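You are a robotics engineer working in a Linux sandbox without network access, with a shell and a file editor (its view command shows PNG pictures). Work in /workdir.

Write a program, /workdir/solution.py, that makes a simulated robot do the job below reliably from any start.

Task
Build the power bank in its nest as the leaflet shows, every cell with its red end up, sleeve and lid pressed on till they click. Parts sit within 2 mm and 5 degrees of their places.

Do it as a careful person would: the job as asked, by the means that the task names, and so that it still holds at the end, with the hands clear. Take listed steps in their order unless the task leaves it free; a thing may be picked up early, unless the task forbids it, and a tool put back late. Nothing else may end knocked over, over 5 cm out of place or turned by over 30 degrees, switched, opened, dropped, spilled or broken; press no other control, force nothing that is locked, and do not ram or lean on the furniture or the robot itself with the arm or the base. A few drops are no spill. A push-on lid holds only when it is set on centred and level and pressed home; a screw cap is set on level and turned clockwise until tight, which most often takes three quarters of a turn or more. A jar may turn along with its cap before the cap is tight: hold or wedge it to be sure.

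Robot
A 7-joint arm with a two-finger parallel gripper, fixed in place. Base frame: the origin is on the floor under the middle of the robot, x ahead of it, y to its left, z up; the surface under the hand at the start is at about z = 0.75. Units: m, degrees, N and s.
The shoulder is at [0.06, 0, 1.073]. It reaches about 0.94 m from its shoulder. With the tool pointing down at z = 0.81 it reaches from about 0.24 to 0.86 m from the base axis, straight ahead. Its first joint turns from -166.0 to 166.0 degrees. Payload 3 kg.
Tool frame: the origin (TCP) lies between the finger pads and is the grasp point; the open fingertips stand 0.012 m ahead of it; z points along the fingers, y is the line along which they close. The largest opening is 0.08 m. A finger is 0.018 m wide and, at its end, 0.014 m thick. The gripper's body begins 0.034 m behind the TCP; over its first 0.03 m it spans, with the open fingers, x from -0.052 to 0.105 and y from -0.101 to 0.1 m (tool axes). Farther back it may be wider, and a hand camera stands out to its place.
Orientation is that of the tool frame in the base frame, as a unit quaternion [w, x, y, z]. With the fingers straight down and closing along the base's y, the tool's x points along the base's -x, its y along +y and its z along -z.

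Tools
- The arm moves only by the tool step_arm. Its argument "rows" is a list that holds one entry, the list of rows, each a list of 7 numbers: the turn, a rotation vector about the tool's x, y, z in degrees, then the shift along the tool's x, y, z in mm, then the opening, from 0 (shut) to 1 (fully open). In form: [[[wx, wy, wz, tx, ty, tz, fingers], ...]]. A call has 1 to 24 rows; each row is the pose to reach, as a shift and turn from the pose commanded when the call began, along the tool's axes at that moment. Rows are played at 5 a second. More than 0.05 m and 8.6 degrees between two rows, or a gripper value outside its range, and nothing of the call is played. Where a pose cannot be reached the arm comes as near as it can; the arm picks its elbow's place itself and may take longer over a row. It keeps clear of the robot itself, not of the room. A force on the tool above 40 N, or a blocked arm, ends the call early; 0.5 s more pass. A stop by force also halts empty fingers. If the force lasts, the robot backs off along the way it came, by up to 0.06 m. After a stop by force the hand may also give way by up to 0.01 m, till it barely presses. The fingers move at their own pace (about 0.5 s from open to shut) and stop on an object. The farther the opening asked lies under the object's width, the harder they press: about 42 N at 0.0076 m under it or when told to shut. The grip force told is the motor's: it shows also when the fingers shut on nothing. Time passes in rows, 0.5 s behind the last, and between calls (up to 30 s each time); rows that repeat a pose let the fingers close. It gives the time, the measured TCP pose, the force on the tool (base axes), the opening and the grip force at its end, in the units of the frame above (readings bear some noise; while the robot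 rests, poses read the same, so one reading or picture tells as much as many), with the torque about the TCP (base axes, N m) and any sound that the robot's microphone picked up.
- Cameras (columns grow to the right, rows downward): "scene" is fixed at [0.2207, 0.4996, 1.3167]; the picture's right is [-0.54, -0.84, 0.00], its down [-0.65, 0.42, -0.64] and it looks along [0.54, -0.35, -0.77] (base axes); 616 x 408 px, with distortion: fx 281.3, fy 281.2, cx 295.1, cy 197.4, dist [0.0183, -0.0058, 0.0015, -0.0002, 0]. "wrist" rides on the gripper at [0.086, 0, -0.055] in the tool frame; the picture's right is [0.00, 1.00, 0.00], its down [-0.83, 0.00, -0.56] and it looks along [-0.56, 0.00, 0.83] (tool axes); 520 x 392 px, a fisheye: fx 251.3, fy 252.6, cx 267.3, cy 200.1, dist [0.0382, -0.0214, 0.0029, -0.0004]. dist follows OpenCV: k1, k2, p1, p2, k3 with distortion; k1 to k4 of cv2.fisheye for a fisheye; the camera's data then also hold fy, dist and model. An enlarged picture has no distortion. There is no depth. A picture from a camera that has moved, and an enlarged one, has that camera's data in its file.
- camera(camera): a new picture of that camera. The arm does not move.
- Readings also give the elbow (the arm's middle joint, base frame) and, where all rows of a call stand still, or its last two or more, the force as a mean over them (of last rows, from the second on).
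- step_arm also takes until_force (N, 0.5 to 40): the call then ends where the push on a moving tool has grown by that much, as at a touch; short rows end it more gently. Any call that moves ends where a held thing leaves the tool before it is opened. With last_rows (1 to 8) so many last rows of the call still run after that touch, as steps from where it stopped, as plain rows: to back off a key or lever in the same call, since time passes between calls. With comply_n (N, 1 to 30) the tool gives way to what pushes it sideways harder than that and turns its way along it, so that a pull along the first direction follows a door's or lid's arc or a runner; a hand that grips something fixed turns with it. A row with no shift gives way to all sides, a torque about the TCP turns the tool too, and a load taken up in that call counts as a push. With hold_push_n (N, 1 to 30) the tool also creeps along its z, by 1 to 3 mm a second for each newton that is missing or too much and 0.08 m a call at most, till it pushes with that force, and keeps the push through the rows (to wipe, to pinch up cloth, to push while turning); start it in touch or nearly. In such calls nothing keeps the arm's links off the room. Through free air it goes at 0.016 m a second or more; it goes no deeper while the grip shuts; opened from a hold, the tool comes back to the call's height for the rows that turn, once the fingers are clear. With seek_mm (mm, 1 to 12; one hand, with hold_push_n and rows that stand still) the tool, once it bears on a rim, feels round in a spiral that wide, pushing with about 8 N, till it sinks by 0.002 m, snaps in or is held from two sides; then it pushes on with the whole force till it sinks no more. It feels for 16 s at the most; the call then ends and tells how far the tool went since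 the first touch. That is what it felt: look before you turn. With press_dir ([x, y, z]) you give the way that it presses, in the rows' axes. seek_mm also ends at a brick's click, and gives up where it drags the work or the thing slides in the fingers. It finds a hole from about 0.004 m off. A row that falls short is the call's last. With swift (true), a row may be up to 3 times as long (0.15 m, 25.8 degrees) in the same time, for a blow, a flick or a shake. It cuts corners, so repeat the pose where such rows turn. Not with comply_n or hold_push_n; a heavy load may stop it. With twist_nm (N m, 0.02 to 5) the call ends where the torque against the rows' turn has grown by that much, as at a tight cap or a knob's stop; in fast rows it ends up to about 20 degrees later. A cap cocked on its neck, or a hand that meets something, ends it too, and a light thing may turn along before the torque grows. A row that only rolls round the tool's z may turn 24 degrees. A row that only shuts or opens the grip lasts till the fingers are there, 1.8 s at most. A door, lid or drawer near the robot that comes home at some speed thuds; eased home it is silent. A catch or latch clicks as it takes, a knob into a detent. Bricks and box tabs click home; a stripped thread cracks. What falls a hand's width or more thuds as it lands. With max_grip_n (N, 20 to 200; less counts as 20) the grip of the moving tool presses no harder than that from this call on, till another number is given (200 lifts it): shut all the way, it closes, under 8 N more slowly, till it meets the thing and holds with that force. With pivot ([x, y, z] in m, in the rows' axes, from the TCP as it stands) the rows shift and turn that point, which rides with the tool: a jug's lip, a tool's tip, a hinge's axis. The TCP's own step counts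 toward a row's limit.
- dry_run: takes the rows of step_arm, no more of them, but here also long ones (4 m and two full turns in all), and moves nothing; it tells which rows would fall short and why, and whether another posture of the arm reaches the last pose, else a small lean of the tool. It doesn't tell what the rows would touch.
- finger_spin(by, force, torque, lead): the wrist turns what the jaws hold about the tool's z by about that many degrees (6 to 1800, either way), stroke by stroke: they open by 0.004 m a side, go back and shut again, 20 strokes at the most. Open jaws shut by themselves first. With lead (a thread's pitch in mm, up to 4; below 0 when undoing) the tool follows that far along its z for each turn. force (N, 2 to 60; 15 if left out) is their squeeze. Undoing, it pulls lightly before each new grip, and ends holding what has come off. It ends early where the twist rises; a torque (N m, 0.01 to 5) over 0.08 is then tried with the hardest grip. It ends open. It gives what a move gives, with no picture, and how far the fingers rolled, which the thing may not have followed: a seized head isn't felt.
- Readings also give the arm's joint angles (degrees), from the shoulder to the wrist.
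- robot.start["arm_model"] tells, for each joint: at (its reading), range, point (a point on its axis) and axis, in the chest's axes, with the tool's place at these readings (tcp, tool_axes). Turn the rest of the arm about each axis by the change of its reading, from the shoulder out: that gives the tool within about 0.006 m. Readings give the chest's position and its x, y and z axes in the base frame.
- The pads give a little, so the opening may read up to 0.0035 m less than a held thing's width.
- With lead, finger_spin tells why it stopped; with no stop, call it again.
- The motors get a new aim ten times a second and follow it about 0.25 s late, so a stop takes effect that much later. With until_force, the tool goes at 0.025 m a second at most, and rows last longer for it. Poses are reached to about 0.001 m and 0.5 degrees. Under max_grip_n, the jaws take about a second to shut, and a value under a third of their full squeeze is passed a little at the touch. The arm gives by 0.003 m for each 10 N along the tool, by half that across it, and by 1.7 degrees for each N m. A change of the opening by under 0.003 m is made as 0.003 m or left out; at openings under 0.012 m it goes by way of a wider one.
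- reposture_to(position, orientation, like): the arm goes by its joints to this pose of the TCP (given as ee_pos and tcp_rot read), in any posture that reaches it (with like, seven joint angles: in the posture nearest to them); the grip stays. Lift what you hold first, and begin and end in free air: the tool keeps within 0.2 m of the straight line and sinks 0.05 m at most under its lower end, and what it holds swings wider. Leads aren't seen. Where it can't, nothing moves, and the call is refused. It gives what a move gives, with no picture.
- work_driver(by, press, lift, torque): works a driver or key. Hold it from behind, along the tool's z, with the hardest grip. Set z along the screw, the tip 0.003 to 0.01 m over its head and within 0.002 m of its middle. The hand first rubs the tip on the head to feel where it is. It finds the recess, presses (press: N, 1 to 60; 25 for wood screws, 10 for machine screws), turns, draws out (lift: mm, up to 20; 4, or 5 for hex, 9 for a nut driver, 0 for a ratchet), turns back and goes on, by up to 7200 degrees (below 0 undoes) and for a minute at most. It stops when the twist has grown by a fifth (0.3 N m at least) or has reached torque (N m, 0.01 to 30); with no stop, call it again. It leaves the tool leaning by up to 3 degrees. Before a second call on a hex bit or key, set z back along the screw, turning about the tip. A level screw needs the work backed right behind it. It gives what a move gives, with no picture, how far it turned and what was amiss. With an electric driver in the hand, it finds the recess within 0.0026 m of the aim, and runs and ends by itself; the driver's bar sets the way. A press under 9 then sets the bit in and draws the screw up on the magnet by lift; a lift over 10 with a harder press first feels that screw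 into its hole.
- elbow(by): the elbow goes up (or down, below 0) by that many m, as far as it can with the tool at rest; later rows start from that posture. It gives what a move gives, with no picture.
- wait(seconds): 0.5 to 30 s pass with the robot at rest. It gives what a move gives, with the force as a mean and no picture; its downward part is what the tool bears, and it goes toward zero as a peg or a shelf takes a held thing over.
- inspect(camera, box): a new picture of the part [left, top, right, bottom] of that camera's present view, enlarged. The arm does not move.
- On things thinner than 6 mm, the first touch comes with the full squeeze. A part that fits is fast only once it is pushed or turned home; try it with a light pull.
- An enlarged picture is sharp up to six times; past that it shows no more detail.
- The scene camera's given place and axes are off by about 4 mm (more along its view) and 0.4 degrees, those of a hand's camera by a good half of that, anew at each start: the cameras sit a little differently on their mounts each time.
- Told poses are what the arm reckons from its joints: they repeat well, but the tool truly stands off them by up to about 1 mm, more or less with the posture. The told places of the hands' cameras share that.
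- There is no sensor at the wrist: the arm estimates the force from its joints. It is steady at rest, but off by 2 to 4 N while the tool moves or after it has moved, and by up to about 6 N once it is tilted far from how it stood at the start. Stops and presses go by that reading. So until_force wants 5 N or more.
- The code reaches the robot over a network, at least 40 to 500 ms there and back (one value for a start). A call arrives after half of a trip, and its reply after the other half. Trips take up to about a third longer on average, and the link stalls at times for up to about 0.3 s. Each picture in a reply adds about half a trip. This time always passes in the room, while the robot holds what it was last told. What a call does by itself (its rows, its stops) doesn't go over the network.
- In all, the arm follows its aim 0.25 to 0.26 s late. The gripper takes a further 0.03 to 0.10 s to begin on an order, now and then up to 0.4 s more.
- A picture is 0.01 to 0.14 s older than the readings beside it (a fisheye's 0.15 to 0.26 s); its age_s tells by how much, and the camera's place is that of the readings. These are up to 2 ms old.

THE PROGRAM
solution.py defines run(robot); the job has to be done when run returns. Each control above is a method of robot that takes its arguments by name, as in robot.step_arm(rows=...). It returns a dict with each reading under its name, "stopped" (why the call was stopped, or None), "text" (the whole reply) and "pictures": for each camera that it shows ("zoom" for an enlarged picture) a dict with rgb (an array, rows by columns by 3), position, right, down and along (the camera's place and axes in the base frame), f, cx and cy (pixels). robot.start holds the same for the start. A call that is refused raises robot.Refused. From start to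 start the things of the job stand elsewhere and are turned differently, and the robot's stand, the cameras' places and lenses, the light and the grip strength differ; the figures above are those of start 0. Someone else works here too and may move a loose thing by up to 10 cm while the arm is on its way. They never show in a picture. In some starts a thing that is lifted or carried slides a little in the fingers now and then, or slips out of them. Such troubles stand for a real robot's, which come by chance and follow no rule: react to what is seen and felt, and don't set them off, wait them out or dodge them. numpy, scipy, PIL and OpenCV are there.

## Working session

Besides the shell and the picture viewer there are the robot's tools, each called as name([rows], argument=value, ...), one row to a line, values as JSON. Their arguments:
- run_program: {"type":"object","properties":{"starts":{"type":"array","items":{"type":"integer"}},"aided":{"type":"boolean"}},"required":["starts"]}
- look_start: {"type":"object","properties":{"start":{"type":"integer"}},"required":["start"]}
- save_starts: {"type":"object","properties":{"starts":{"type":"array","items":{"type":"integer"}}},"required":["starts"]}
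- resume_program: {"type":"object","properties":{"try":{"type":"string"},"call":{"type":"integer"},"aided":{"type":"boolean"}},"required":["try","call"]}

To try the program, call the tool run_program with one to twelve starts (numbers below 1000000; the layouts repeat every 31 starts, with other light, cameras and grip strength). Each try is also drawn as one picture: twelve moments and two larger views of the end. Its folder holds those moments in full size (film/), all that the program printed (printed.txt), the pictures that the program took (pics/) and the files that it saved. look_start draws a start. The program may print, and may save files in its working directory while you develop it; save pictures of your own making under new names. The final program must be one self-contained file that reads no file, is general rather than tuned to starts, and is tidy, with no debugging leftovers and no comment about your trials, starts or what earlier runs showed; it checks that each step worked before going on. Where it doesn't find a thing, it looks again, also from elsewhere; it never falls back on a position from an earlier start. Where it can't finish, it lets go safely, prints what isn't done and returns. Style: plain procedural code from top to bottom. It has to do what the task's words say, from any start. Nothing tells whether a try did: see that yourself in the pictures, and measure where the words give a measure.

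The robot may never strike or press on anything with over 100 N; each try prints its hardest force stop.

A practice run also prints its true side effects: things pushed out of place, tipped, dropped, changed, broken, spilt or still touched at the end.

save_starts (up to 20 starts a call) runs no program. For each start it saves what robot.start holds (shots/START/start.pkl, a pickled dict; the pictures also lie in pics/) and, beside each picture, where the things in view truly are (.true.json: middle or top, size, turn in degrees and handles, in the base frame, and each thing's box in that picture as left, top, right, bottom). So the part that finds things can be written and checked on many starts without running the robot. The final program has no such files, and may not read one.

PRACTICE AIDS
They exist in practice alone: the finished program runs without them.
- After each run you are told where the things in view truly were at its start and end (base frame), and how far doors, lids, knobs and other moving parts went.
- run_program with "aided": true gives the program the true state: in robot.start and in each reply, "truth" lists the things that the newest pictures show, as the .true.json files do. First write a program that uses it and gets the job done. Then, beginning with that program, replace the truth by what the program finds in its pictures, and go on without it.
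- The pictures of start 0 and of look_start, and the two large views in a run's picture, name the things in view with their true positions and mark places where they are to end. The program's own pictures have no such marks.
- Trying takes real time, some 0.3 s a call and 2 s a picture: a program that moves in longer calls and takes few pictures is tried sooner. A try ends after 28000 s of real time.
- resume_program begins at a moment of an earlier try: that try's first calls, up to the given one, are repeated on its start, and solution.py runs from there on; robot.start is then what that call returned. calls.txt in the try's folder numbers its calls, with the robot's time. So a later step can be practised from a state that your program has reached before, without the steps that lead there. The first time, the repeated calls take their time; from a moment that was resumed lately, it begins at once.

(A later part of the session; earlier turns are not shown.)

```bash
cd /workdir && wc -l src/*.py && cat dev/build.sh && cat src/10_head.py src/15_dev.py src/20_shapes.py
```

```text
dims: hole pitch 22, hole d19 chamfer to 21.3; cap pocket 57x37 (60x40 at top); block 42x14; lid flange ~5 + plug 6, slot 43x15; nest plate ~124x99 (z .756), frame 90x68; rails 2mm
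capture range of all chamfers ~ +-1.4mm; reading noise ~0.15mm/0.06deg per picture
Final program is built from src/*.py by dev/build.sh (concatenation)
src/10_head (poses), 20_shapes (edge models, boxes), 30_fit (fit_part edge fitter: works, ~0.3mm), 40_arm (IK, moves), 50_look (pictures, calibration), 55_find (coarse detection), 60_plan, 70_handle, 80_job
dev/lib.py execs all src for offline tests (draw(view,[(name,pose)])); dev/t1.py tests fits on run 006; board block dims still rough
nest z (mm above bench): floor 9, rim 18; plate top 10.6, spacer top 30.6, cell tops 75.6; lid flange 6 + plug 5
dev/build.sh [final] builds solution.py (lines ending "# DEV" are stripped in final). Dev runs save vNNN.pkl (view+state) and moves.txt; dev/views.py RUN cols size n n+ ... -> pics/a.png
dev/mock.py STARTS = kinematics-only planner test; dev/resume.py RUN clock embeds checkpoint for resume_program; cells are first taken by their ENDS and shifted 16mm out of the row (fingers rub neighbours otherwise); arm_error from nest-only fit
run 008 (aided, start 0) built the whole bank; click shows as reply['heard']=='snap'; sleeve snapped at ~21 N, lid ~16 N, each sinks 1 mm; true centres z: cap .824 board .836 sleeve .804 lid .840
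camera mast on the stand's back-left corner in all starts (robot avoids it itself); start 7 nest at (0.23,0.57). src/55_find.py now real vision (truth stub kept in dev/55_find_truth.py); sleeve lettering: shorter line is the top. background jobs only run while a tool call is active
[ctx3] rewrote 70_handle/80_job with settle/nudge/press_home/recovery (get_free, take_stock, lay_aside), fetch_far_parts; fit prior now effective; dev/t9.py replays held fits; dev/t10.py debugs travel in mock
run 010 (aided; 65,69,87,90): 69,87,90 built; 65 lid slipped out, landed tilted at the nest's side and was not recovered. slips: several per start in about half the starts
   71 src/10_head.py
   31 src/15_dev.py
  171 src/20_shapes.py
  182 src/30_fit.py
  188 src/40_arm.py
  109 src/50_look.py
  316 src/55_find.py
  267 src/60_plan.py
  249 src/70_handle.py
  200 src/80_job.py
 1784 total
#!/bin/bash
# build.sh [final]: concatenates src into solution.py; final strips the "# DEV" lines
cd /workdir
if [ "$1" = final ]; then cat src/*.py | grep -v '# DEV$' > solution.py; else cat src/*.py > solution.py; fi
python3 -m py_compile solution.py && wc -l solution.py
"""Builds the power bank in its nest: plate, spacer, six cells, cap, board, sleeve, lid.

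Lengths are in metres unless they are multiplied by MM. A pose is a 4 x 4 matrix. A part's frame
lies in the middle of its underside, x along its long side and z up as it stands in the bank.
The bench frame lies on the bench under the nest, x toward the leaflet.
"""
from types import SimpleNamespace

import cv2
import numpy as np
from scipy import ndimage
from scipy.optimize import least_squares
from scipy.spatial.transform import Rotation

MM = 0.001
UP = np.array([0.0, 0.0, 1.0])


class Trouble(Exception):
    """A step did not work out; it may be tried again."""


# ---------------------------------------------------------------- poses

def pose_of(position=(0, 0, 0), rotation=np.eye(3)):
    pose = np.eye(4)
    pose[:3, :3], pose[:3, 3] = rotation, position
    return pose


def shift(x=0.0, y=0.0, z=0.0):
    return pose_of((x, y, z))


def turn(axis, degrees):
    return pose_of(rotation=Rotation.from_euler(axis, degrees, degrees=True).as_matrix())


def inverse(pose):
    return np.linalg.inv(pose)


def apply(pose, points):
    return np.asarray(points) @ pose[:3, :3].T + pose[:3, 3]


def unit(vectors):
    return vectors / (np.linalg.norm(vectors, axis=-1, keepdims=True) + 1e-12)


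def step_of(vector):
    """The pose of a shift and a rotation vector (radians)."""
    return pose_of(vector[:3], Rotation.from_rotvec(vector[3:]).as_matrix())


def vector_of(pose):
    return np.r_[pose[:3, 3], Rotation.from_matrix(pose[:3, :3]).as_rotvec()]


def heading(vector):
    return np.degrees(np.arctan2(vector[1], vector[0]))


def angle_between(a, b):
    return np.degrees(np.arccos(np.clip(unit(a) @ unit(b), -1, 1)))


def distance(a, b):
    return np.linalg.norm(a[:3, 3] - b[:3, 3])


import pickle, builtins  # DEV
def print(*a):  # DEV
    builtins.print(*a, file=open("log.txt", "a"))  # DEV
    if str(a[0]).startswith(("TROUBLE", "Trouble", "Not done", "Done")): builtins.print(*a)  # DEV
np.set_printoptions(precision=3, suppress=True, linewidth=200)  # DEV
def log(job, kind, goal):  # DEV
    r = job.reply; extra = {k: v for k, v in r.items() if 'sound' in k or 'heard' in k}  # DEV
    open("moves.txt", "a").write(f"{r['clock']} {kind} {r['ee_pos']} err {((job.tool[:3,3]-goal[:3,3])*1e3).round(1)} F {r['contact_force']} open {r['opening']} q {job.joints.round().astype(int)} {(r['stopped'] or '')[:70]} {extra or ''}\n")  # DEV
    if extra: print("SOUND", r['clock'], extra)  # DEV
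def note(name, pose, support, before=None):  # DEV
    before = pose if before is None else before  # DEV
    print(f"  fit {name} {pose[:3,3].round(4).tolist()} d {((pose[:3,3]-before[:3,3])*1e3).round(1)} {np.degrees(vector_of(pose @ inverse(before))[3:]).round(1)} s {support:.2f}")  # DEV
def keep_view(job, picture, view):  # DEV
    job.count = getattr(job, "count", 0) + 1  # DEV
    state = {k: getattr(job, k, None) for k in ("held", "loose", "built", "correction", "mount", "nest", "bench", "opening", "tool")}  # DEV
    pickle.dump(dict(pic={**picture, "rgb": cv2.imencode(".jpg", picture["rgb"][..., ::-1], [cv2.IMWRITE_JPEG_QUALITY, 97, cv2.IMWRITE_JPEG_SAMPLING_FACTOR, cv2.IMWRITE_JPEG_SAMPLING_FACTOR_444])[1]}, state=state, clock=job.reply["clock"], truth=job.picture_truth), open(f"v{job.count:03d}.pkl", "wb"))  # DEV
    job.seen = getattr(job, "seen", [])[-60:] + list(job.picture_truth or [])  # DEV
    open("log.txt", "a").write(f"  view {job.count} t={job.reply['clock']}\n")  # DEV
def checkpoint(job, name):  # DEV
    print("=====", name, job.reply["clock"])  # DEV
    state = {k: v for k, v in vars(job).items() if k not in ("robot", "reply")}; state["lens"] = SimpleNamespace(**{**vars(job.lens), "image": job.lens.image.astype(np.uint8) * 0})  # DEV
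    pickle.dump(state, open(f"c{job.reply['clock']:06.1f}.pkl", "wb"))  # DEV
RESUME = None  # DEV
def compare(job):  # DEV
    things = {tuple(t["centre"]): t for t in job.seen}.values(); out = ""  # DEV
    for p in job.loose:  # DEV
        ts = [t for t in things if t["name"].endswith(p.name) and (p.name != "cell" or "battery" in t["name"])]  # DEV
        if ts:  # DEV
            t = min(ts, key=lambda t: np.linalg.norm(t["centre"] - middle_of(p))); axis = p.pose[:3, 0] if is_upright(p.pose) else np.cross(UP, p.pose[:3, 2])  # DEV
            out += f" {p.name[:3]} {np.linalg.norm((t['centre'] - middle_of(p))[:2]) * 1e3:.0f}/{(heading(axis) - t['yaw'] + 90) % (360 if p.name == 'sleeve' else 180) - 90:.0f}"  # DEV
    print("errors", out)  # DEV
# ---------------------------------------------------------------- shapes of the parts

def prism(length, width, radius, low, high, at=(0, 0), edges="top bottom sides"):
    """A rounded box in mm, with the edges of it that show in a picture."""
    return SimpleNamespace(half=np.array([length, width]) * MM / 2, radius=radius * MM, low=low * MM,
                           high=high * MM, at=np.array(at) * MM, edges=edges.split())


def block(length, width, low, high, at=(0, 0)):
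    """A box in mm, as its middle and its half sizes."""
    return np.array([*at, (low + high) / 2]) * MM, np.array([length, width, high - low]) * MM / 2


def walls(length, width, thickness, low, high):
    return ([block(length, thickness, low, high, (0, side * (width - thickness) / 2)) for side in (-1, 1)]
            + [block(thickness, width, low, high, (side * (length - thickness) / 2, 0)) for side in (-1, 1)])


HOLES = [(x, y) for x in (-22, 0, 22) for y in (-11, 11)]
CELL_RADIUS, CELL_LENGTH = 9.2 * MM, 65 * MM
RIM = 18 * MM

OUTLINES = {
    "nest": [prism(120.6, 96.4, 5, 0, 5.6, edges="top"), prism(90.6, 67.6, 4, 6, 11.6, edges="top"),
             prism(79.2, 57, 0, 6, 12, edges="top"), prism(75, 53, 3, 6, 17.6, edges="top"),
             prism(70.4, 48.3, 0, 9, 16.5, edges="top"),
             prism(8, 8, 4, 6, 7.8, (-53.5, 0), "top"), prism(8, 8, 4, 6, 7.8, (53.5, 0), "top")],
    "plate": [prism(69, 47, 3, 0, 1.5, edges="contour")] + [prism(12.2, 12.2, 6.1, 0, 1.9, at, "top") for at in HOLES],
    "spacer": [prism(69, 47, 3, 0, 20)] + [prism(21.1, 21.1, 10.55, 0, 20, at, "top") for at in HOLES],
    "cell": [prism(18.4, 18.4, 9.2, 0.2, 64.7)],
    "cap": [prism(69.1, 47.1, 3, 0, 12.2), prism(59.3, 39.2, 0, 0, 12.2, edges="top"),
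            prism(8, 6, 0, 0, 9.6, (-20, 0), "top"), prism(8, 6, 0, 0, 9.6, (20, 0), "top")],
    "board": [prism(55.8, 36, 1.5, 0, 1.2, edges="contour"), prism(41.9, 14, 0.3, 1.2, 15.6),
              prism(39.9, 12, 0, 0, 16.6, edges="top"), prism(5.3, 5.3, 2.65, 0, 17, edges="top")],
    "sleeve": [prism(75, 53, 3.7, 0, 72), prism(70.3, 48.2, 0, 1.1, 70.9, edges="top bottom")],
    "lid": [prism(74.9, 53, 4, 5.5, 11), prism(43.2, 16, 0, 0, 11, edges="top")],
}
BODIES = {
    "nest": ([block(120, 96, 0, 5.6)] + walls(90, 67, 5, 6, 11.6) + walls(74, 52, 1.8, 6, 16.5)
             + walls(75, 53, 1.2, 6, 17.6)),
    "plate": [block(69, 47, 0, 1.5)],
    "spacer": [block(69, 43, 0, 20), block(65, 47, 0, 20)],
    "cell": [block(17, 7, 0, 65), block(7, 17, 0, 65), block(13, 13, 0, 65)],
    "cap": [block(69, 43, 0, 9.5), block(65, 47, 0, 9.5)] + walls(67.5, 45.5, 4, 9.5, 12),
    "board": [block(56, 36, 0, 1.2), block(42, 14, 1.2, 15.6), block(40, 12, 15.6, 16.6)],
    "sleeve": ([block(72.6, 50.6, 1.4, 70.6)] + [block(68, 1.2, 0, 72, (0, y)) for y in (-25.9, 25.9)]
               + [block(1.2, 46, 0, 72, (x, 0)) for x in (-36.9, 36.9)]),
    "lid": [block(75, 47, 5, 11), block(69, 53, 5, 11), block(69, 47, 0, 5)],
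}


def part_of(name, pose):
    return SimpleNamespace(name=name, pose=pose, moves=0)


def middle_of(part):
    return apply(part.pose, BODIES[part.name][0][0])


def height_of(name):
    return max(middle[2] + half[2] for middle, half in BODIES[name])


def boxes_of(name, pose):
    return [(pose @ shift(*middle), half) for middle, half in BODIES[name]]


def rim_pieces(shape):
    """Short pieces of a prism's outline: five points each, and the outward normals there."""
    along = np.linspace(-0.4, 0.4, 5)
    if shape.radius >= shape.half.min() - 1e-6:
        count = 12 if shape.radius > 8 * MM else 6
        angles = (np.arange(count)[:, None] + along) * 2 * np.pi / count
        normals = np.stack([np.cos(angles), np.sin(angles)], -1)
        return shape.at + shape.radius * normals, normals
    points, normals = [], []
    for normal in np.array([[1.0, 0], [-1, 0], [0, 1], [0, -1]]):
        tangent = normal[::-1]
        reach = np.abs(tangent) @ shape.half - max(shape.radius, 0.7 * MM)
        count = max(1, round(reach / (3 * MM)))
        spots = ((np.arange(count)[:, None] + 0.5 + along) / count * 2 - 1) * reach
        points.append(shape.at + normal * shape.half + spots[..., None] * tangent)
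        normals.append(np.broadcast_to(normal, points[-1].shape))
    return np.concatenate(points), np.concatenate(normals)


def edge_pieces(name, eye):
    """The pieces of a part's edges that face an eye; both are given in the part's frame."""
    pieces = []
    for shape in OUTLINES[name]:
        points, normals = rim_pieces(shape)
        facing = np.sum(normals[:, 2] * (eye[:2] - points[:, 2]), -1) > 0
        every = np.ones(len(points), bool)
        top = every if eye[2] > shape.high else facing
        bottom = every if eye[2] < shape.low else facing
        if "contour" in shape.edges:
            top = ~facing
        for height, keep, kind in ((shape.high, top, "top"), (shape.low, bottom, "bottom")):
            if kind in shape.edges or "contour" in shape.edges:
                pieces.append(np.concatenate([points[keep], np.full((keep.sum(), 5, 1), height)], -1))
        if "sides" in shape.edges:
            count = max(1, round((shape.high - shape.low) / (6 * MM)))
            heights = shape.low + (shape.high - shape.low) / count * (
                np.arange(count)[:, None] + np.linspace(0.15, 0.85, 5))
            for corner in np.array([[1, 1], [1, -1], [-1, 1], [-1, -1]]):
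                middle = shape.at + corner * (shape.half - shape.radius)
                toward = eye[:2] - middle
                spread = np.arccos(min(1.0, shape.radius / np.linalg.norm(toward)))
                for angle in np.radians(heading(toward)) + np.array([-spread, spread]):
                    normal = np.array([np.cos(angle), np.sin(angle)])
                    if np.all(normal * corner > 0):
                        spot = np.broadcast_to(middle + shape.radius * normal, (count, 5, 2))
                        pieces.append(np.concatenate([spot, heights[..., None]], -1))
    return np.concatenate(pieces)


def hidden(points, eye, boxes, margin=0.0):
    """Which points lie behind one of the boxes, seen from the eye."""
    result = np.zeros(len(points), bool)
    for pose, half in boxes:
        start = (points - pose[:3, 3]) @ pose[:3, :3]
        ray = (eye - points) @ pose[:3, :3] + 1e-12
        size = np.maximum(half + margin, 1e-5)
        a, b = (-size - start) / ray, (size - start) / ray
        enter, leave = np.minimum(a, b).max(1), np.maximum(a, b).min(1)
        result |= (enter < leave) & (leave > 0) & (enter < 1)
    return result


def gap_to(points, boxes):
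    """How far each point is from the nearest box; below 0 inside one."""
    gaps = np.full(len(points), 1.0)
    for pose, half in boxes:
        out = np.abs((points - pose[:3, 3]) @ pose[:3, :3]) - half
        gaps = np.minimum(gaps, np.linalg.norm(np.maximum(out, 0), axis=1) + np.minimum(out.max(1), 0))
    return gaps


def hand_boxes(tool, opening):
    side = opening / MM / 2
    parts = [block(64, 204, -100, -36)]
    for sign in (-1, 1):
        parts += [block(18, 14, -7, 12, (0, sign * (side + 7))), block(20, 18, -36, -7, (0, sign * (side + 17)))]
    return [(tool @ shift(*middle), half) for middle, half in parts]


def box_points(middle, half, spacing):
    """Points all over the faces of a box."""
    lines = [np.linspace(-h, h, 2 + int(2 * h / spacing)) for h in half]
    points = np.stack(np.meshgrid(*lines), -1).reshape(-1, 3)
    return middle + points[np.any(np.abs(points) > half - 1e-9, 1)]


def points_of(name):
    return np.concatenate([box_points(*body, 8 * MM) for body in BODIES[name]])


PALM_POINTS = np.concatenate([box_points(*body, 12 * MM) for body in (
    block(44, 202, -44, -34), block(84, 202, -110, -44, (-10, 0)), block(36, 44, -95, -44, (87, 0)),
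    block(110, 110, -250, -110))])


def finger_points(opening):
    """Points round both fingers, whose ends have rounded corners."""
    outline = [(x * sign, z) for sign in (-1, 1) for x, z in ((0, 12), (4.5, 12), (7.7, 10.7), (9, 7.5), (9, 0), (9, -7))]
    points = [(x, y, z) for x, z in outline for y in (0, 7, 14)]
    points += [(x, y, z) for x in (-10, 10) for z, ys in ((-18, (14, 21)), (-26, (12, 26))) for y in ys]
    points = np.array(points) * MM + [0, opening / 2, 0]
    return np.concatenate([points, points * [1, -1, 1]])
```

```bash
cd /workdir && cat src/30_fit.py src/40_arm.py
```

```text
# ---------------------------------------------------------------- pictures and edge fitting

def view_of(picture, correction=np.eye(4)):
    """A picture with its camera's pose, as told and as corrected."""
    axes = np.stack([picture["right"], picture["down"], picture["along"]], 1)
    told = pose_of(picture["position"], Rotation.from_matrix(axes).as_matrix())
    return SimpleNamespace(image=np.asarray(picture["rgb"], np.float32), told=told, pose=told @ correction,
                           f=np.array([picture["f"], picture.get("fy", picture["f"])]),
                           centre=np.array([picture["cx"], picture["cy"]]), dist=picture.get("dist"),
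                           fisheye=picture.get("model") == "fisheye", boxes=[])


def project(view, points):
    local = (np.asarray(points) - view.pose[:3, 3]) @ view.pose[:3, :3]
    flat, depth, k = local[..., :2], local[..., 2:], view.dist
    if view.fisheye:
        off = np.linalg.norm(flat, axis=-1, keepdims=True) + 1e-12
        t = np.minimum(np.arctan2(off, depth), 1.6)
        flat = flat / off * t * (1 + k[0] * t**2 + k[1] * t**4 + k[2] * t**6 + k[3] * t**8)
    else:
        flat = np.clip(flat / np.maximum(depth, 1e-4), -2, 2)
        if k is not None:
            r2 = np.sum(flat**2, -1, keepdims=True)
            p = np.array([k[3], k[2]])
            flat = flat * (1 + k[0] * r2 + k[1] * r2**2 + k[4] * r2**3 + 2 * (flat @ p)[..., None]) + r2 * p
    return view.centre + view.f * flat


def in_picture(view, pixels, margin=2):
    size = np.array(view.image.shape[1::-1])
    inside = np.all((pixels > margin) & (pixels < size - 1 - margin), -1)
    if view.fisheye:
        inside &= np.linalg.norm((pixels - view.centre) / view.f, axis=-1) < 1.05
    return inside


def colours_at(view, pixels):
    flat = pixels.reshape(-1, pixels.shape[-2], 2).astype(np.float32)
    colours = cv2.remap(view.image, flat[..., 0], flat[..., 1], cv2.INTER_LINEAR, borderMode=cv2.BORDER_REPLICATE)
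    return colours.reshape(*pixels.shape[:-1], 3)


def edge_profiles(view, name, pose, frame, reach):
    """For each visible piece of edge: how strong the picture's edges are across it, within reach (m),
    and how many pixels it moves across itself for a step of the part along and about the frame's axes."""
    eye = view.pose[:3, 3]
    points = apply(pose, edge_pieces(name, apply(inverse(pose), eye)))
    pixels = project(view, points)
    keep = in_picture(view, pixels, 4).all(1) & (np.linalg.norm(pixels[:, 4] - pixels[:, 0], axis=1) > 1)
    for end in (0, 4):
        keep &= ~hidden(points[:, end], eye, boxes_of(name, pose), -0.4 * MM)
        keep &= ~hidden(points[:, end], eye, view.boxes)
    points, pixels = points[keep], pixels[keep]
    if len(points) < 4:
        return None
    scale = view.f[0] / np.linalg.norm(pose[:3, 3] - eye)
    span = int(np.ceil(reach * scale)) + 4
    tangents = unit(np.gradient(pixels, axis=1))
    normals = np.stack([-tangents[..., 1], tangents[..., 0]], -1)
    offsets = np.arange(-2 * span, 2 * span + 1) / 2
    strips = colours_at(view, pixels[:, :, None] + normals[:, :, None] * offsets[:, None]).mean(1)
    slopes = ndimage.gaussian_filter1d(np.sqrt(strips + 8), 1.6, axis=1, order=1)
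    strength = np.linalg.norm(slopes, axis=-1)
    middle = points[:, 2]
    moves = [np.broadcast_to(axis, middle.shape) for axis in frame[:3, :3].T]
    moves += [np.cross(axis, middle - frame[:3, 3]) for axis in frame[:3, :3].T]
    rates = np.stack([np.sum((project(view, middle + 1e-5 * move) - pixels[:, 2]) * normals[:, 2], -1) / 1e-5
                      for move in moves], 1)
    return SimpleNamespace(strength=strength, span=span, rates=rates, scale=scale, points=points)


def edge_peaks(profile):
    """Sub-pixel offsets of the profiles' samples, and the weights of those that are peaks."""
    s = profile.strength
    before, after = np.roll(s, 1, 1), np.roll(s, -1, 1)
    peak = (s > before) & (s >= after) & (s > 0.03)
    peak[:, [0, -1]] = False
    fine = np.where(peak, 0.5 * (before - after) / np.minimum(before - 2 * s + after, -1e-9), 0)
    return (np.arange(s.shape[1]) + fine) / 2 - profile.span, peak * s / (s + 0.15)


def settle_on_edges(profiles, step, spread, widths, expected=np.zeros(6), noise=0.4 * MM):
    """Draws the step onto the nearest edges, against a pull toward the expected step.
    Gives the step and, for each piece, its miss (m), its edge's weight and how well it fits."""
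    peaks = [edge_peaks(profile) for profile in profiles]
    rates = np.concatenate([profile.rates / profile.scale for profile in profiles])
    for width in widths:
        aims, weights = [], []
        for profile, (offsets, weight) in zip(profiles, peaks):
            miss = (offsets - (profile.rates @ step)[:, None]) / profile.scale
            liking = weight / (1 + (miss / max(width, 0.6 / profile.scale))**2)**2
            rows, best = np.arange(len(miss)), liking.argmax(1)
            aims.append(offsets[rows, best] / profile.scale)
            weights.append(np.stack([liking[rows, best], weight[rows, best]]))
        aims, (liking, weight) = np.concatenate(aims), np.concatenate(weights, 1)
        scaled = rates * spread
        normal = scaled.T @ (scaled * liking[:, None]) + noise**2 * np.eye(6)
        step = expected + spread * np.linalg.solve(normal, scaled.T @ ((aims - rates @ expected) * liking))
    return step, aims - rates @ step, weight, liking


def seen_past(view, boxes):
    """The same view with more things in the way."""
    return SimpleNamespace(**{**vars(view), "boxes": view.boxes + boxes})


def profiles_of(views, parts, motion, frame, reach):
    profiles = []
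    for part in parts:
        others = [box for other in parts if other is not part for box in boxes_of(other.name, motion @ other.pose)]
        profiles += [edge_profiles(seen_past(view, others), part.name, motion @ part.pose, frame, reach)
                     for view in views]
    return [profile for profile in profiles if profile]


def fit_parts(views, parts, spread, frame=None, loose=0):
    """Fits the edges of parts, moved as one, to the pictures. spread: how far they may be off, along (mm)
    and about (degrees) the frame's axes; loose: what is allowed on top of that once they are caught.
    Gives the motion and the share of the visible edges that the pictures bear out."""
    to_si = np.array([MM] * 3 + [np.pi / 180] * 3)
    spread, motion = np.array(spread, float) * to_si, np.eye(4)
    if frame is None:
        frame = pose_of(middle_of(parts[-1]))
    reach = np.linalg.norm(spread[:3]) + 0.04 * np.linalg.norm(spread[3:]) + 1.5 * MM
    profiles = profiles_of(views, parts, motion, frame, reach)
    if not profiles:
        return motion, 0.0
    steps = np.random.default_rng(0).uniform(-1, 1, (3000, 6)) * spread
    steps[0] = 0
    scores = 0
    for profile in profiles:
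        blur = max(1.5, 0.16 * reach * profile.scale)
        strength = ndimage.gaussian_filter1d(profile.strength / (profile.strength + 0.25), blur, axis=1)
        index = np.rint(2 * (steps @ profile.rates.T + profile.span)).astype(int)
        scores = scores + strength[np.arange(len(strength)), index.clip(0, strength.shape[1] - 1)].sum(1)
    tries = [settle_on_edges(profiles, steps[i], spread, np.array([1.2, 0.8, 0.5, 0.4]) * MM)
             for i in np.argsort(-scores)[:10]]
    step = max(tries, key=lambda result: result[3].sum())[0]
    for _ in range(2):
        motion = frame @ step_of(step) @ inverse(frame) @ motion
        profiles = profiles_of(views, parts, motion, frame, 1.5 * MM)
        if not profiles:
            return motion, 0.0
        step, miss, weight, _ = settle_on_edges(profiles, np.zeros(6), spread + loose * to_si,
                                                np.array([0.6, 0.45, 0.35, 0.35]) * MM,
                                                vector_of(inverse(frame) @ inverse(motion) @ frame), 0.9 * MM)
    near = np.concatenate([np.full(len(p.rates), max(0.45 * MM, 0.8 / p.scale)) for p in profiles])
    support = np.sum(np.minimum(1, weight / 0.4) * (np.abs(miss) < near)) / max(len(miss), 12)
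    return frame @ step_of(step) @ inverse(frame) @ motion, float(support)


def fit_part(views, name, pose, spread, frame=None, loose=0):
    """The fitted pose of one part, and its support."""
    motion, support = fit_parts(views, [part_of(name, pose)], spread, frame, loose)
    return motion @ pose, support


def likeliest_fit(views, name, pose, spreads, frame=None):
    """Fits a part with ever wider spreads, and takes a wider fit only where it is clearly better."""
    best, best_support = pose, 0.0
    for spread, gain in zip(spreads, (0, 0.05, 0.12)):
        if best_support + gain < 1:
            fitted, support = fit_part(views, name, pose, spread, frame)
            if support > best_support + gain:
                best, best_support = fitted, support
    return best, best_support


def red_end_matches(view, pose):
    """Whether a cell is purple along its body and red at its top end, as far as these show."""
    eye = apply(inverse(pose), view.pose[:3, 3])
    angles = np.radians(heading(eye) + np.array([-55, -30, 30, 55]))
    heights = np.array([4, 15, 25, 35, 45, 59.5, 61.5]) * MM
    points = apply(pose, [[CELL_RADIUS * np.cos(a), CELL_RADIUS * np.sin(a), z] for z in heights for a in angles])
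    pixels = project(view, points)
    shown = in_picture(view, pixels) & ~hidden(points, view.pose[:3, 3], view.boxes)
    red, green, blue = colours_at(view, pixels).T + 4
    right = np.where(np.repeat(heights, 4) > 55 * MM, red > 1.35 * np.maximum(green, blue), blue > 1.2 * green)
    ends = shown & np.repeat((heights < 5 * MM) | (heights > 55 * MM), 4)
    return right[shown].sum() >= 0.6 * shown.sum() and right[ends].sum() >= 0.4 * ends.sum()


# ---------------------------------------------------------------- the arm

FULL_OPENING = 80 * MM
DOWN = turn("y", 180)


def take_reading(job, reply):
    w, x, y, z = reply["tcp_rot"]
    job.reply = reply
    job.tool = pose_of(reply["ee_pos"], Rotation.from_quat([x, y, z, w]).as_matrix())
    job.joints = np.array(reply["joint angles"], float)
    job.opening = reply["opening"]
    job.clicks += any(word in str(reply.get("heard")) for word in ("snap", "click"))


def arm_frames(job, joints):
    """For rows of joint angles: the tool's places and axes, and the joints' places and axes."""
    model, chest = job.arm, job.chest
    rotation, offset = np.tile(np.eye(3), (len(joints), 1, 1)), np.zeros((len(joints), 3))
    places, axes = [], []
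    for i in range(7):
        point, axis = chest + model["point"][i], unit(np.array(model["axis"][i], float))
        places.append(rotation @ point + offset)
        axes.append(rotation @ axis)
        cross, angle = np.cross(np.eye(3), axis), np.radians(joints[:, i] - model["at"][i])[:, None, None]
        rotation = rotation @ (np.eye(3) + np.sin(angle) * cross + (1 - np.cos(angle)) * (cross @ cross))
        offset = places[-1] - rotation @ point
    return (rotation @ (chest + model["tcp"]) + offset, rotation @ np.array(model["tool_axes"]).T,
            np.stack(places, 1), np.stack(axes, 1))


def solve_joints(job, goal, joints, rounds):
    """Draws rows of joint angles to a tool pose, the third joint held. Gives them and which arrived."""
    low, high = np.array(job.arm["range"]).T
    for _ in range(rounds):
        tcp, rotation, places, axes = arm_frames(job, joints)
        twist = Rotation.from_matrix(goal[:3, :3] @ rotation.transpose(0, 2, 1)).as_rotvec()
        error = np.c_[goal[:3, 3] - tcp, 0.3 * twist]
        rates = np.concatenate([np.cross(axes, tcp[:, None] - places), 0.3 * axes], 2)
        rates[:, 2] = 0
        normal = rates.transpose(0, 2, 1) @ rates + 1e-4 * np.eye(6)
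        change = np.degrees(rates @ np.linalg.solve(normal, error[..., None]))[..., 0]
        joints = np.clip(joints + change / np.maximum(1, np.abs(change).max(1, keepdims=True) / 20), low, high)
    return joints, np.linalg.norm(error, axis=1) < 0.5 * MM


def within_reach(job, goal):
    return np.linalg.norm(apply(goal, [0, 0, -0.207]) - job.shoulder) < 0.805


def postures(job, goals):
    """Postures for the first of some tool poses from which the arm can go on through the others,
    the most comfortable first, and their costs."""
    if not all(within_reach(job, goal) for goal in goals):
        return np.zeros((0, 7)), np.zeros(0)
    low, high = np.array(job.arm["range"]).T
    bearing = heading(goals[0][:3, 3] - job.shoulder)
    seeds = np.array([[bearing - swivel, 40, swivel, 105, forearm, 35, roll] for swivel in (-30, -15, 0, 15, 30)
                      for forearm in (-100, 0, 100) for roll in (-160, -45, 70)], float)
    first, good = solve_joints(job, goals[0], seeds, 35)
    first = first[good]
    if len(first) == 0:
        return first, np.zeros(0)
    first = first[np.unique(np.round(first[:, [2, 4, 6]] / 5), axis=0, return_index=True)[1]]
    joints, costs = first, np.zeros(len(first))
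    for goal in goals:
        joints, good = solve_joints(job, goal, joints, 10)
        margin = np.minimum(joints - low, high - joints)
        margin[:, 3] -= 18
        cost = ((joints[:, 2] / 30)**2 + np.sum(np.maximum(0, 22 - margin)**2, 1) / 100
                + np.maximum(0, 22 - joints[:, 5]) / 8 + np.abs(joints - first).max(1) / 40)
        wrist_height = arm_frames(job, joints)[2][:, 4, 2] - job.bench[2, 3]
        costs = np.maximum(costs, np.where(good & (margin.min(1) > 2) & (wrist_height > 0.085), cost, np.inf))
    order = np.argsort(costs)[:np.isfinite(costs).sum()]
    return first[order], costs[order]


def check_hold(job):
    if job.held and job.opening < job.held.width - 4 * MM:
        name, job.held = job.held.name, None
        raise Trouble(f"the {name} slipped out of the fingers")


def move(job, goal, step=40 * MM, guard=None, rest=0, may_stop=False):
    """Moves the tool straight to a pose, by at most step a row. With a guard (N) the move ends at a touch.
    Tells whether it was stopped by one; any other stop is trouble, unless it may stop."""
    options = {"until_force": guard} if guard else {}
    while True:
        way = vector_of(inverse(job.aim) @ goal)
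        count = int(max(1, np.ceil(np.linalg.norm(way[:3]) / step), np.ceil(np.degrees(np.linalg.norm(way[3:])) / 6)))
        played = min(count, 24 - rest)
        rows = [[*np.degrees(way[3:]) * k / count, *way[:3] / MM * k / count, job.fingers / FULL_OPENING]
                for k in range(1, played + 1)]
        rows += rows[-1:] * (rest if played == count else 0)
        take_reading(job, job.robot.step_arm(rows=[np.array(rows).tolist()], **options))
        job.aim = job.aim @ step_of(way * played / count)
        stopped = job.reply["stopped"]
        log(job, "move", goal)  # DEV
        if stopped:
            job.aim = job.tool
        check_hold(job)
        if stopped:
            if may_stop or (guard and "force" in stopped):
                return True
            raise Trouble(f"the arm was stopped: {stopped}")
        if played == count:
            return False


def move_exactly(job, goal, tolerance=0.35 * MM, step=10 * MM):
    """Moves to a pose and makes up for what the joints' friction leaves over."""
    move(job, goal, step, rest=1)
    for _ in range(4):
        miss = inverse(job.tool) @ goal
        if np.linalg.norm(miss[:3, 3]) < tolerance:
            break
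        move(job, job.aim @ step_of(0.8 * vector_of(miss)), rest=1)


def set_fingers(job, opening):
    job.fingers = float(np.clip(opening, 0, FULL_OPENING))
    move(job, job.aim, rest=2)


def raised(pose, height):
    return shift(z=height) @ pose


def path_is_clear(job, start, end, boxes):
    """Whether the hand, its load and the wrist keep off the boxes from one posture to another."""
    count = 3 + int(np.abs(end - start).max() / 2.5)
    tcp, rotation, places, _ = arm_frames(job, np.linspace(start, end, count))
    points = np.concatenate([PALM_POINTS[::2], finger_points(job.opening)])
    if job.held:
        points = np.concatenate([points, apply(job.held.pose, points_of(job.held.name))])
    points = (points @ rotation.transpose(0, 2, 1) + tcp[:, None]).reshape(-1, 3)
    points = points[points[:, 2] < job.bench[2, 3] + 0.3]
    return gap_to(points, boxes).min(initial=1) > 7 * MM and gap_to(places[:, 4], boxes).min() > 0.075


def swing(job, goal, joints, depth=0):
    """Goes by the joints to a posture; in halves where the robot won't take it in one."""
    x, y, z, w = Rotation.from_matrix(goal[:3, :3]).as_quat().tolist()
    try:
        reply = job.robot.reposture_to(position=goal[:3, 3].tolist(), orientation=[w, x, y, z], like=joints.tolist())
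    except job.robot.Refused as refusal:
        if depth == 2:
            raise Trouble(f"the arm can't get there: {refusal}")
        halfway = (job.joints + joints) / 2
        tcp, rotation, _, _ = arm_frames(job, halfway[None])
        swing(job, pose_of(tcp[0], Rotation.from_matrix(rotation[0]).as_matrix()), halfway, depth + 1)
        swing(job, goal, joints, depth + 1)
        return
    take_reading(job, reply)
    job.aim = job.tool if reply["stopped"] else goal
    log(job, "swing", goal)  # DEV
    check_hold(job)
    if reply["stopped"]:
        raise Trouble(f"the arm was stopped: {reply['stopped']}")


def lifted(job, pose, joints, height):
    """A tool pose and its posture, raised to a height as far as the arm can."""
    (higher,), reached = solve_joints(job, raised(pose, max(0, height - pose[2, 3])), joints[None], 12)
    return (raised(pose, max(0, height - pose[2, 3])), higher) if reached[0] else (pose, joints)


def travel(job, goal, onward=()):
    """Takes the tool to a pose, as low as the things on the bench allow, in a posture that suits
    the poses that follow."""
    choices, costs = postures(job, [goal, *onward])
    order = np.argsort(costs + np.abs(choices - job.joints).max(1) / 150)
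    boxes = obstacles(job)
    floor = min(job.aim[2, 3], goal[2, 3])
    for joints in choices[order[:6]]:
        start, first, end, last = job.aim, job.joints, goal, joints
        for height in floor + np.array([0, 0.02, 0.04, 0.06, 0.09, 0.12, 0.16, 0.22]):
            (start, first), (end, last) = lifted(job, start, first, height), lifted(job, end, last, height)
            if path_is_clear(job, first, last, boxes):
                if distance(start, job.aim) > MM:
                    move(job, start, 20 * MM)
                swing(job, end, last)
                if distance(end, goal) > MM:
                    move(job, goal, 20 * MM)
                return
    raise Trouble("no clear way for the arm")
```

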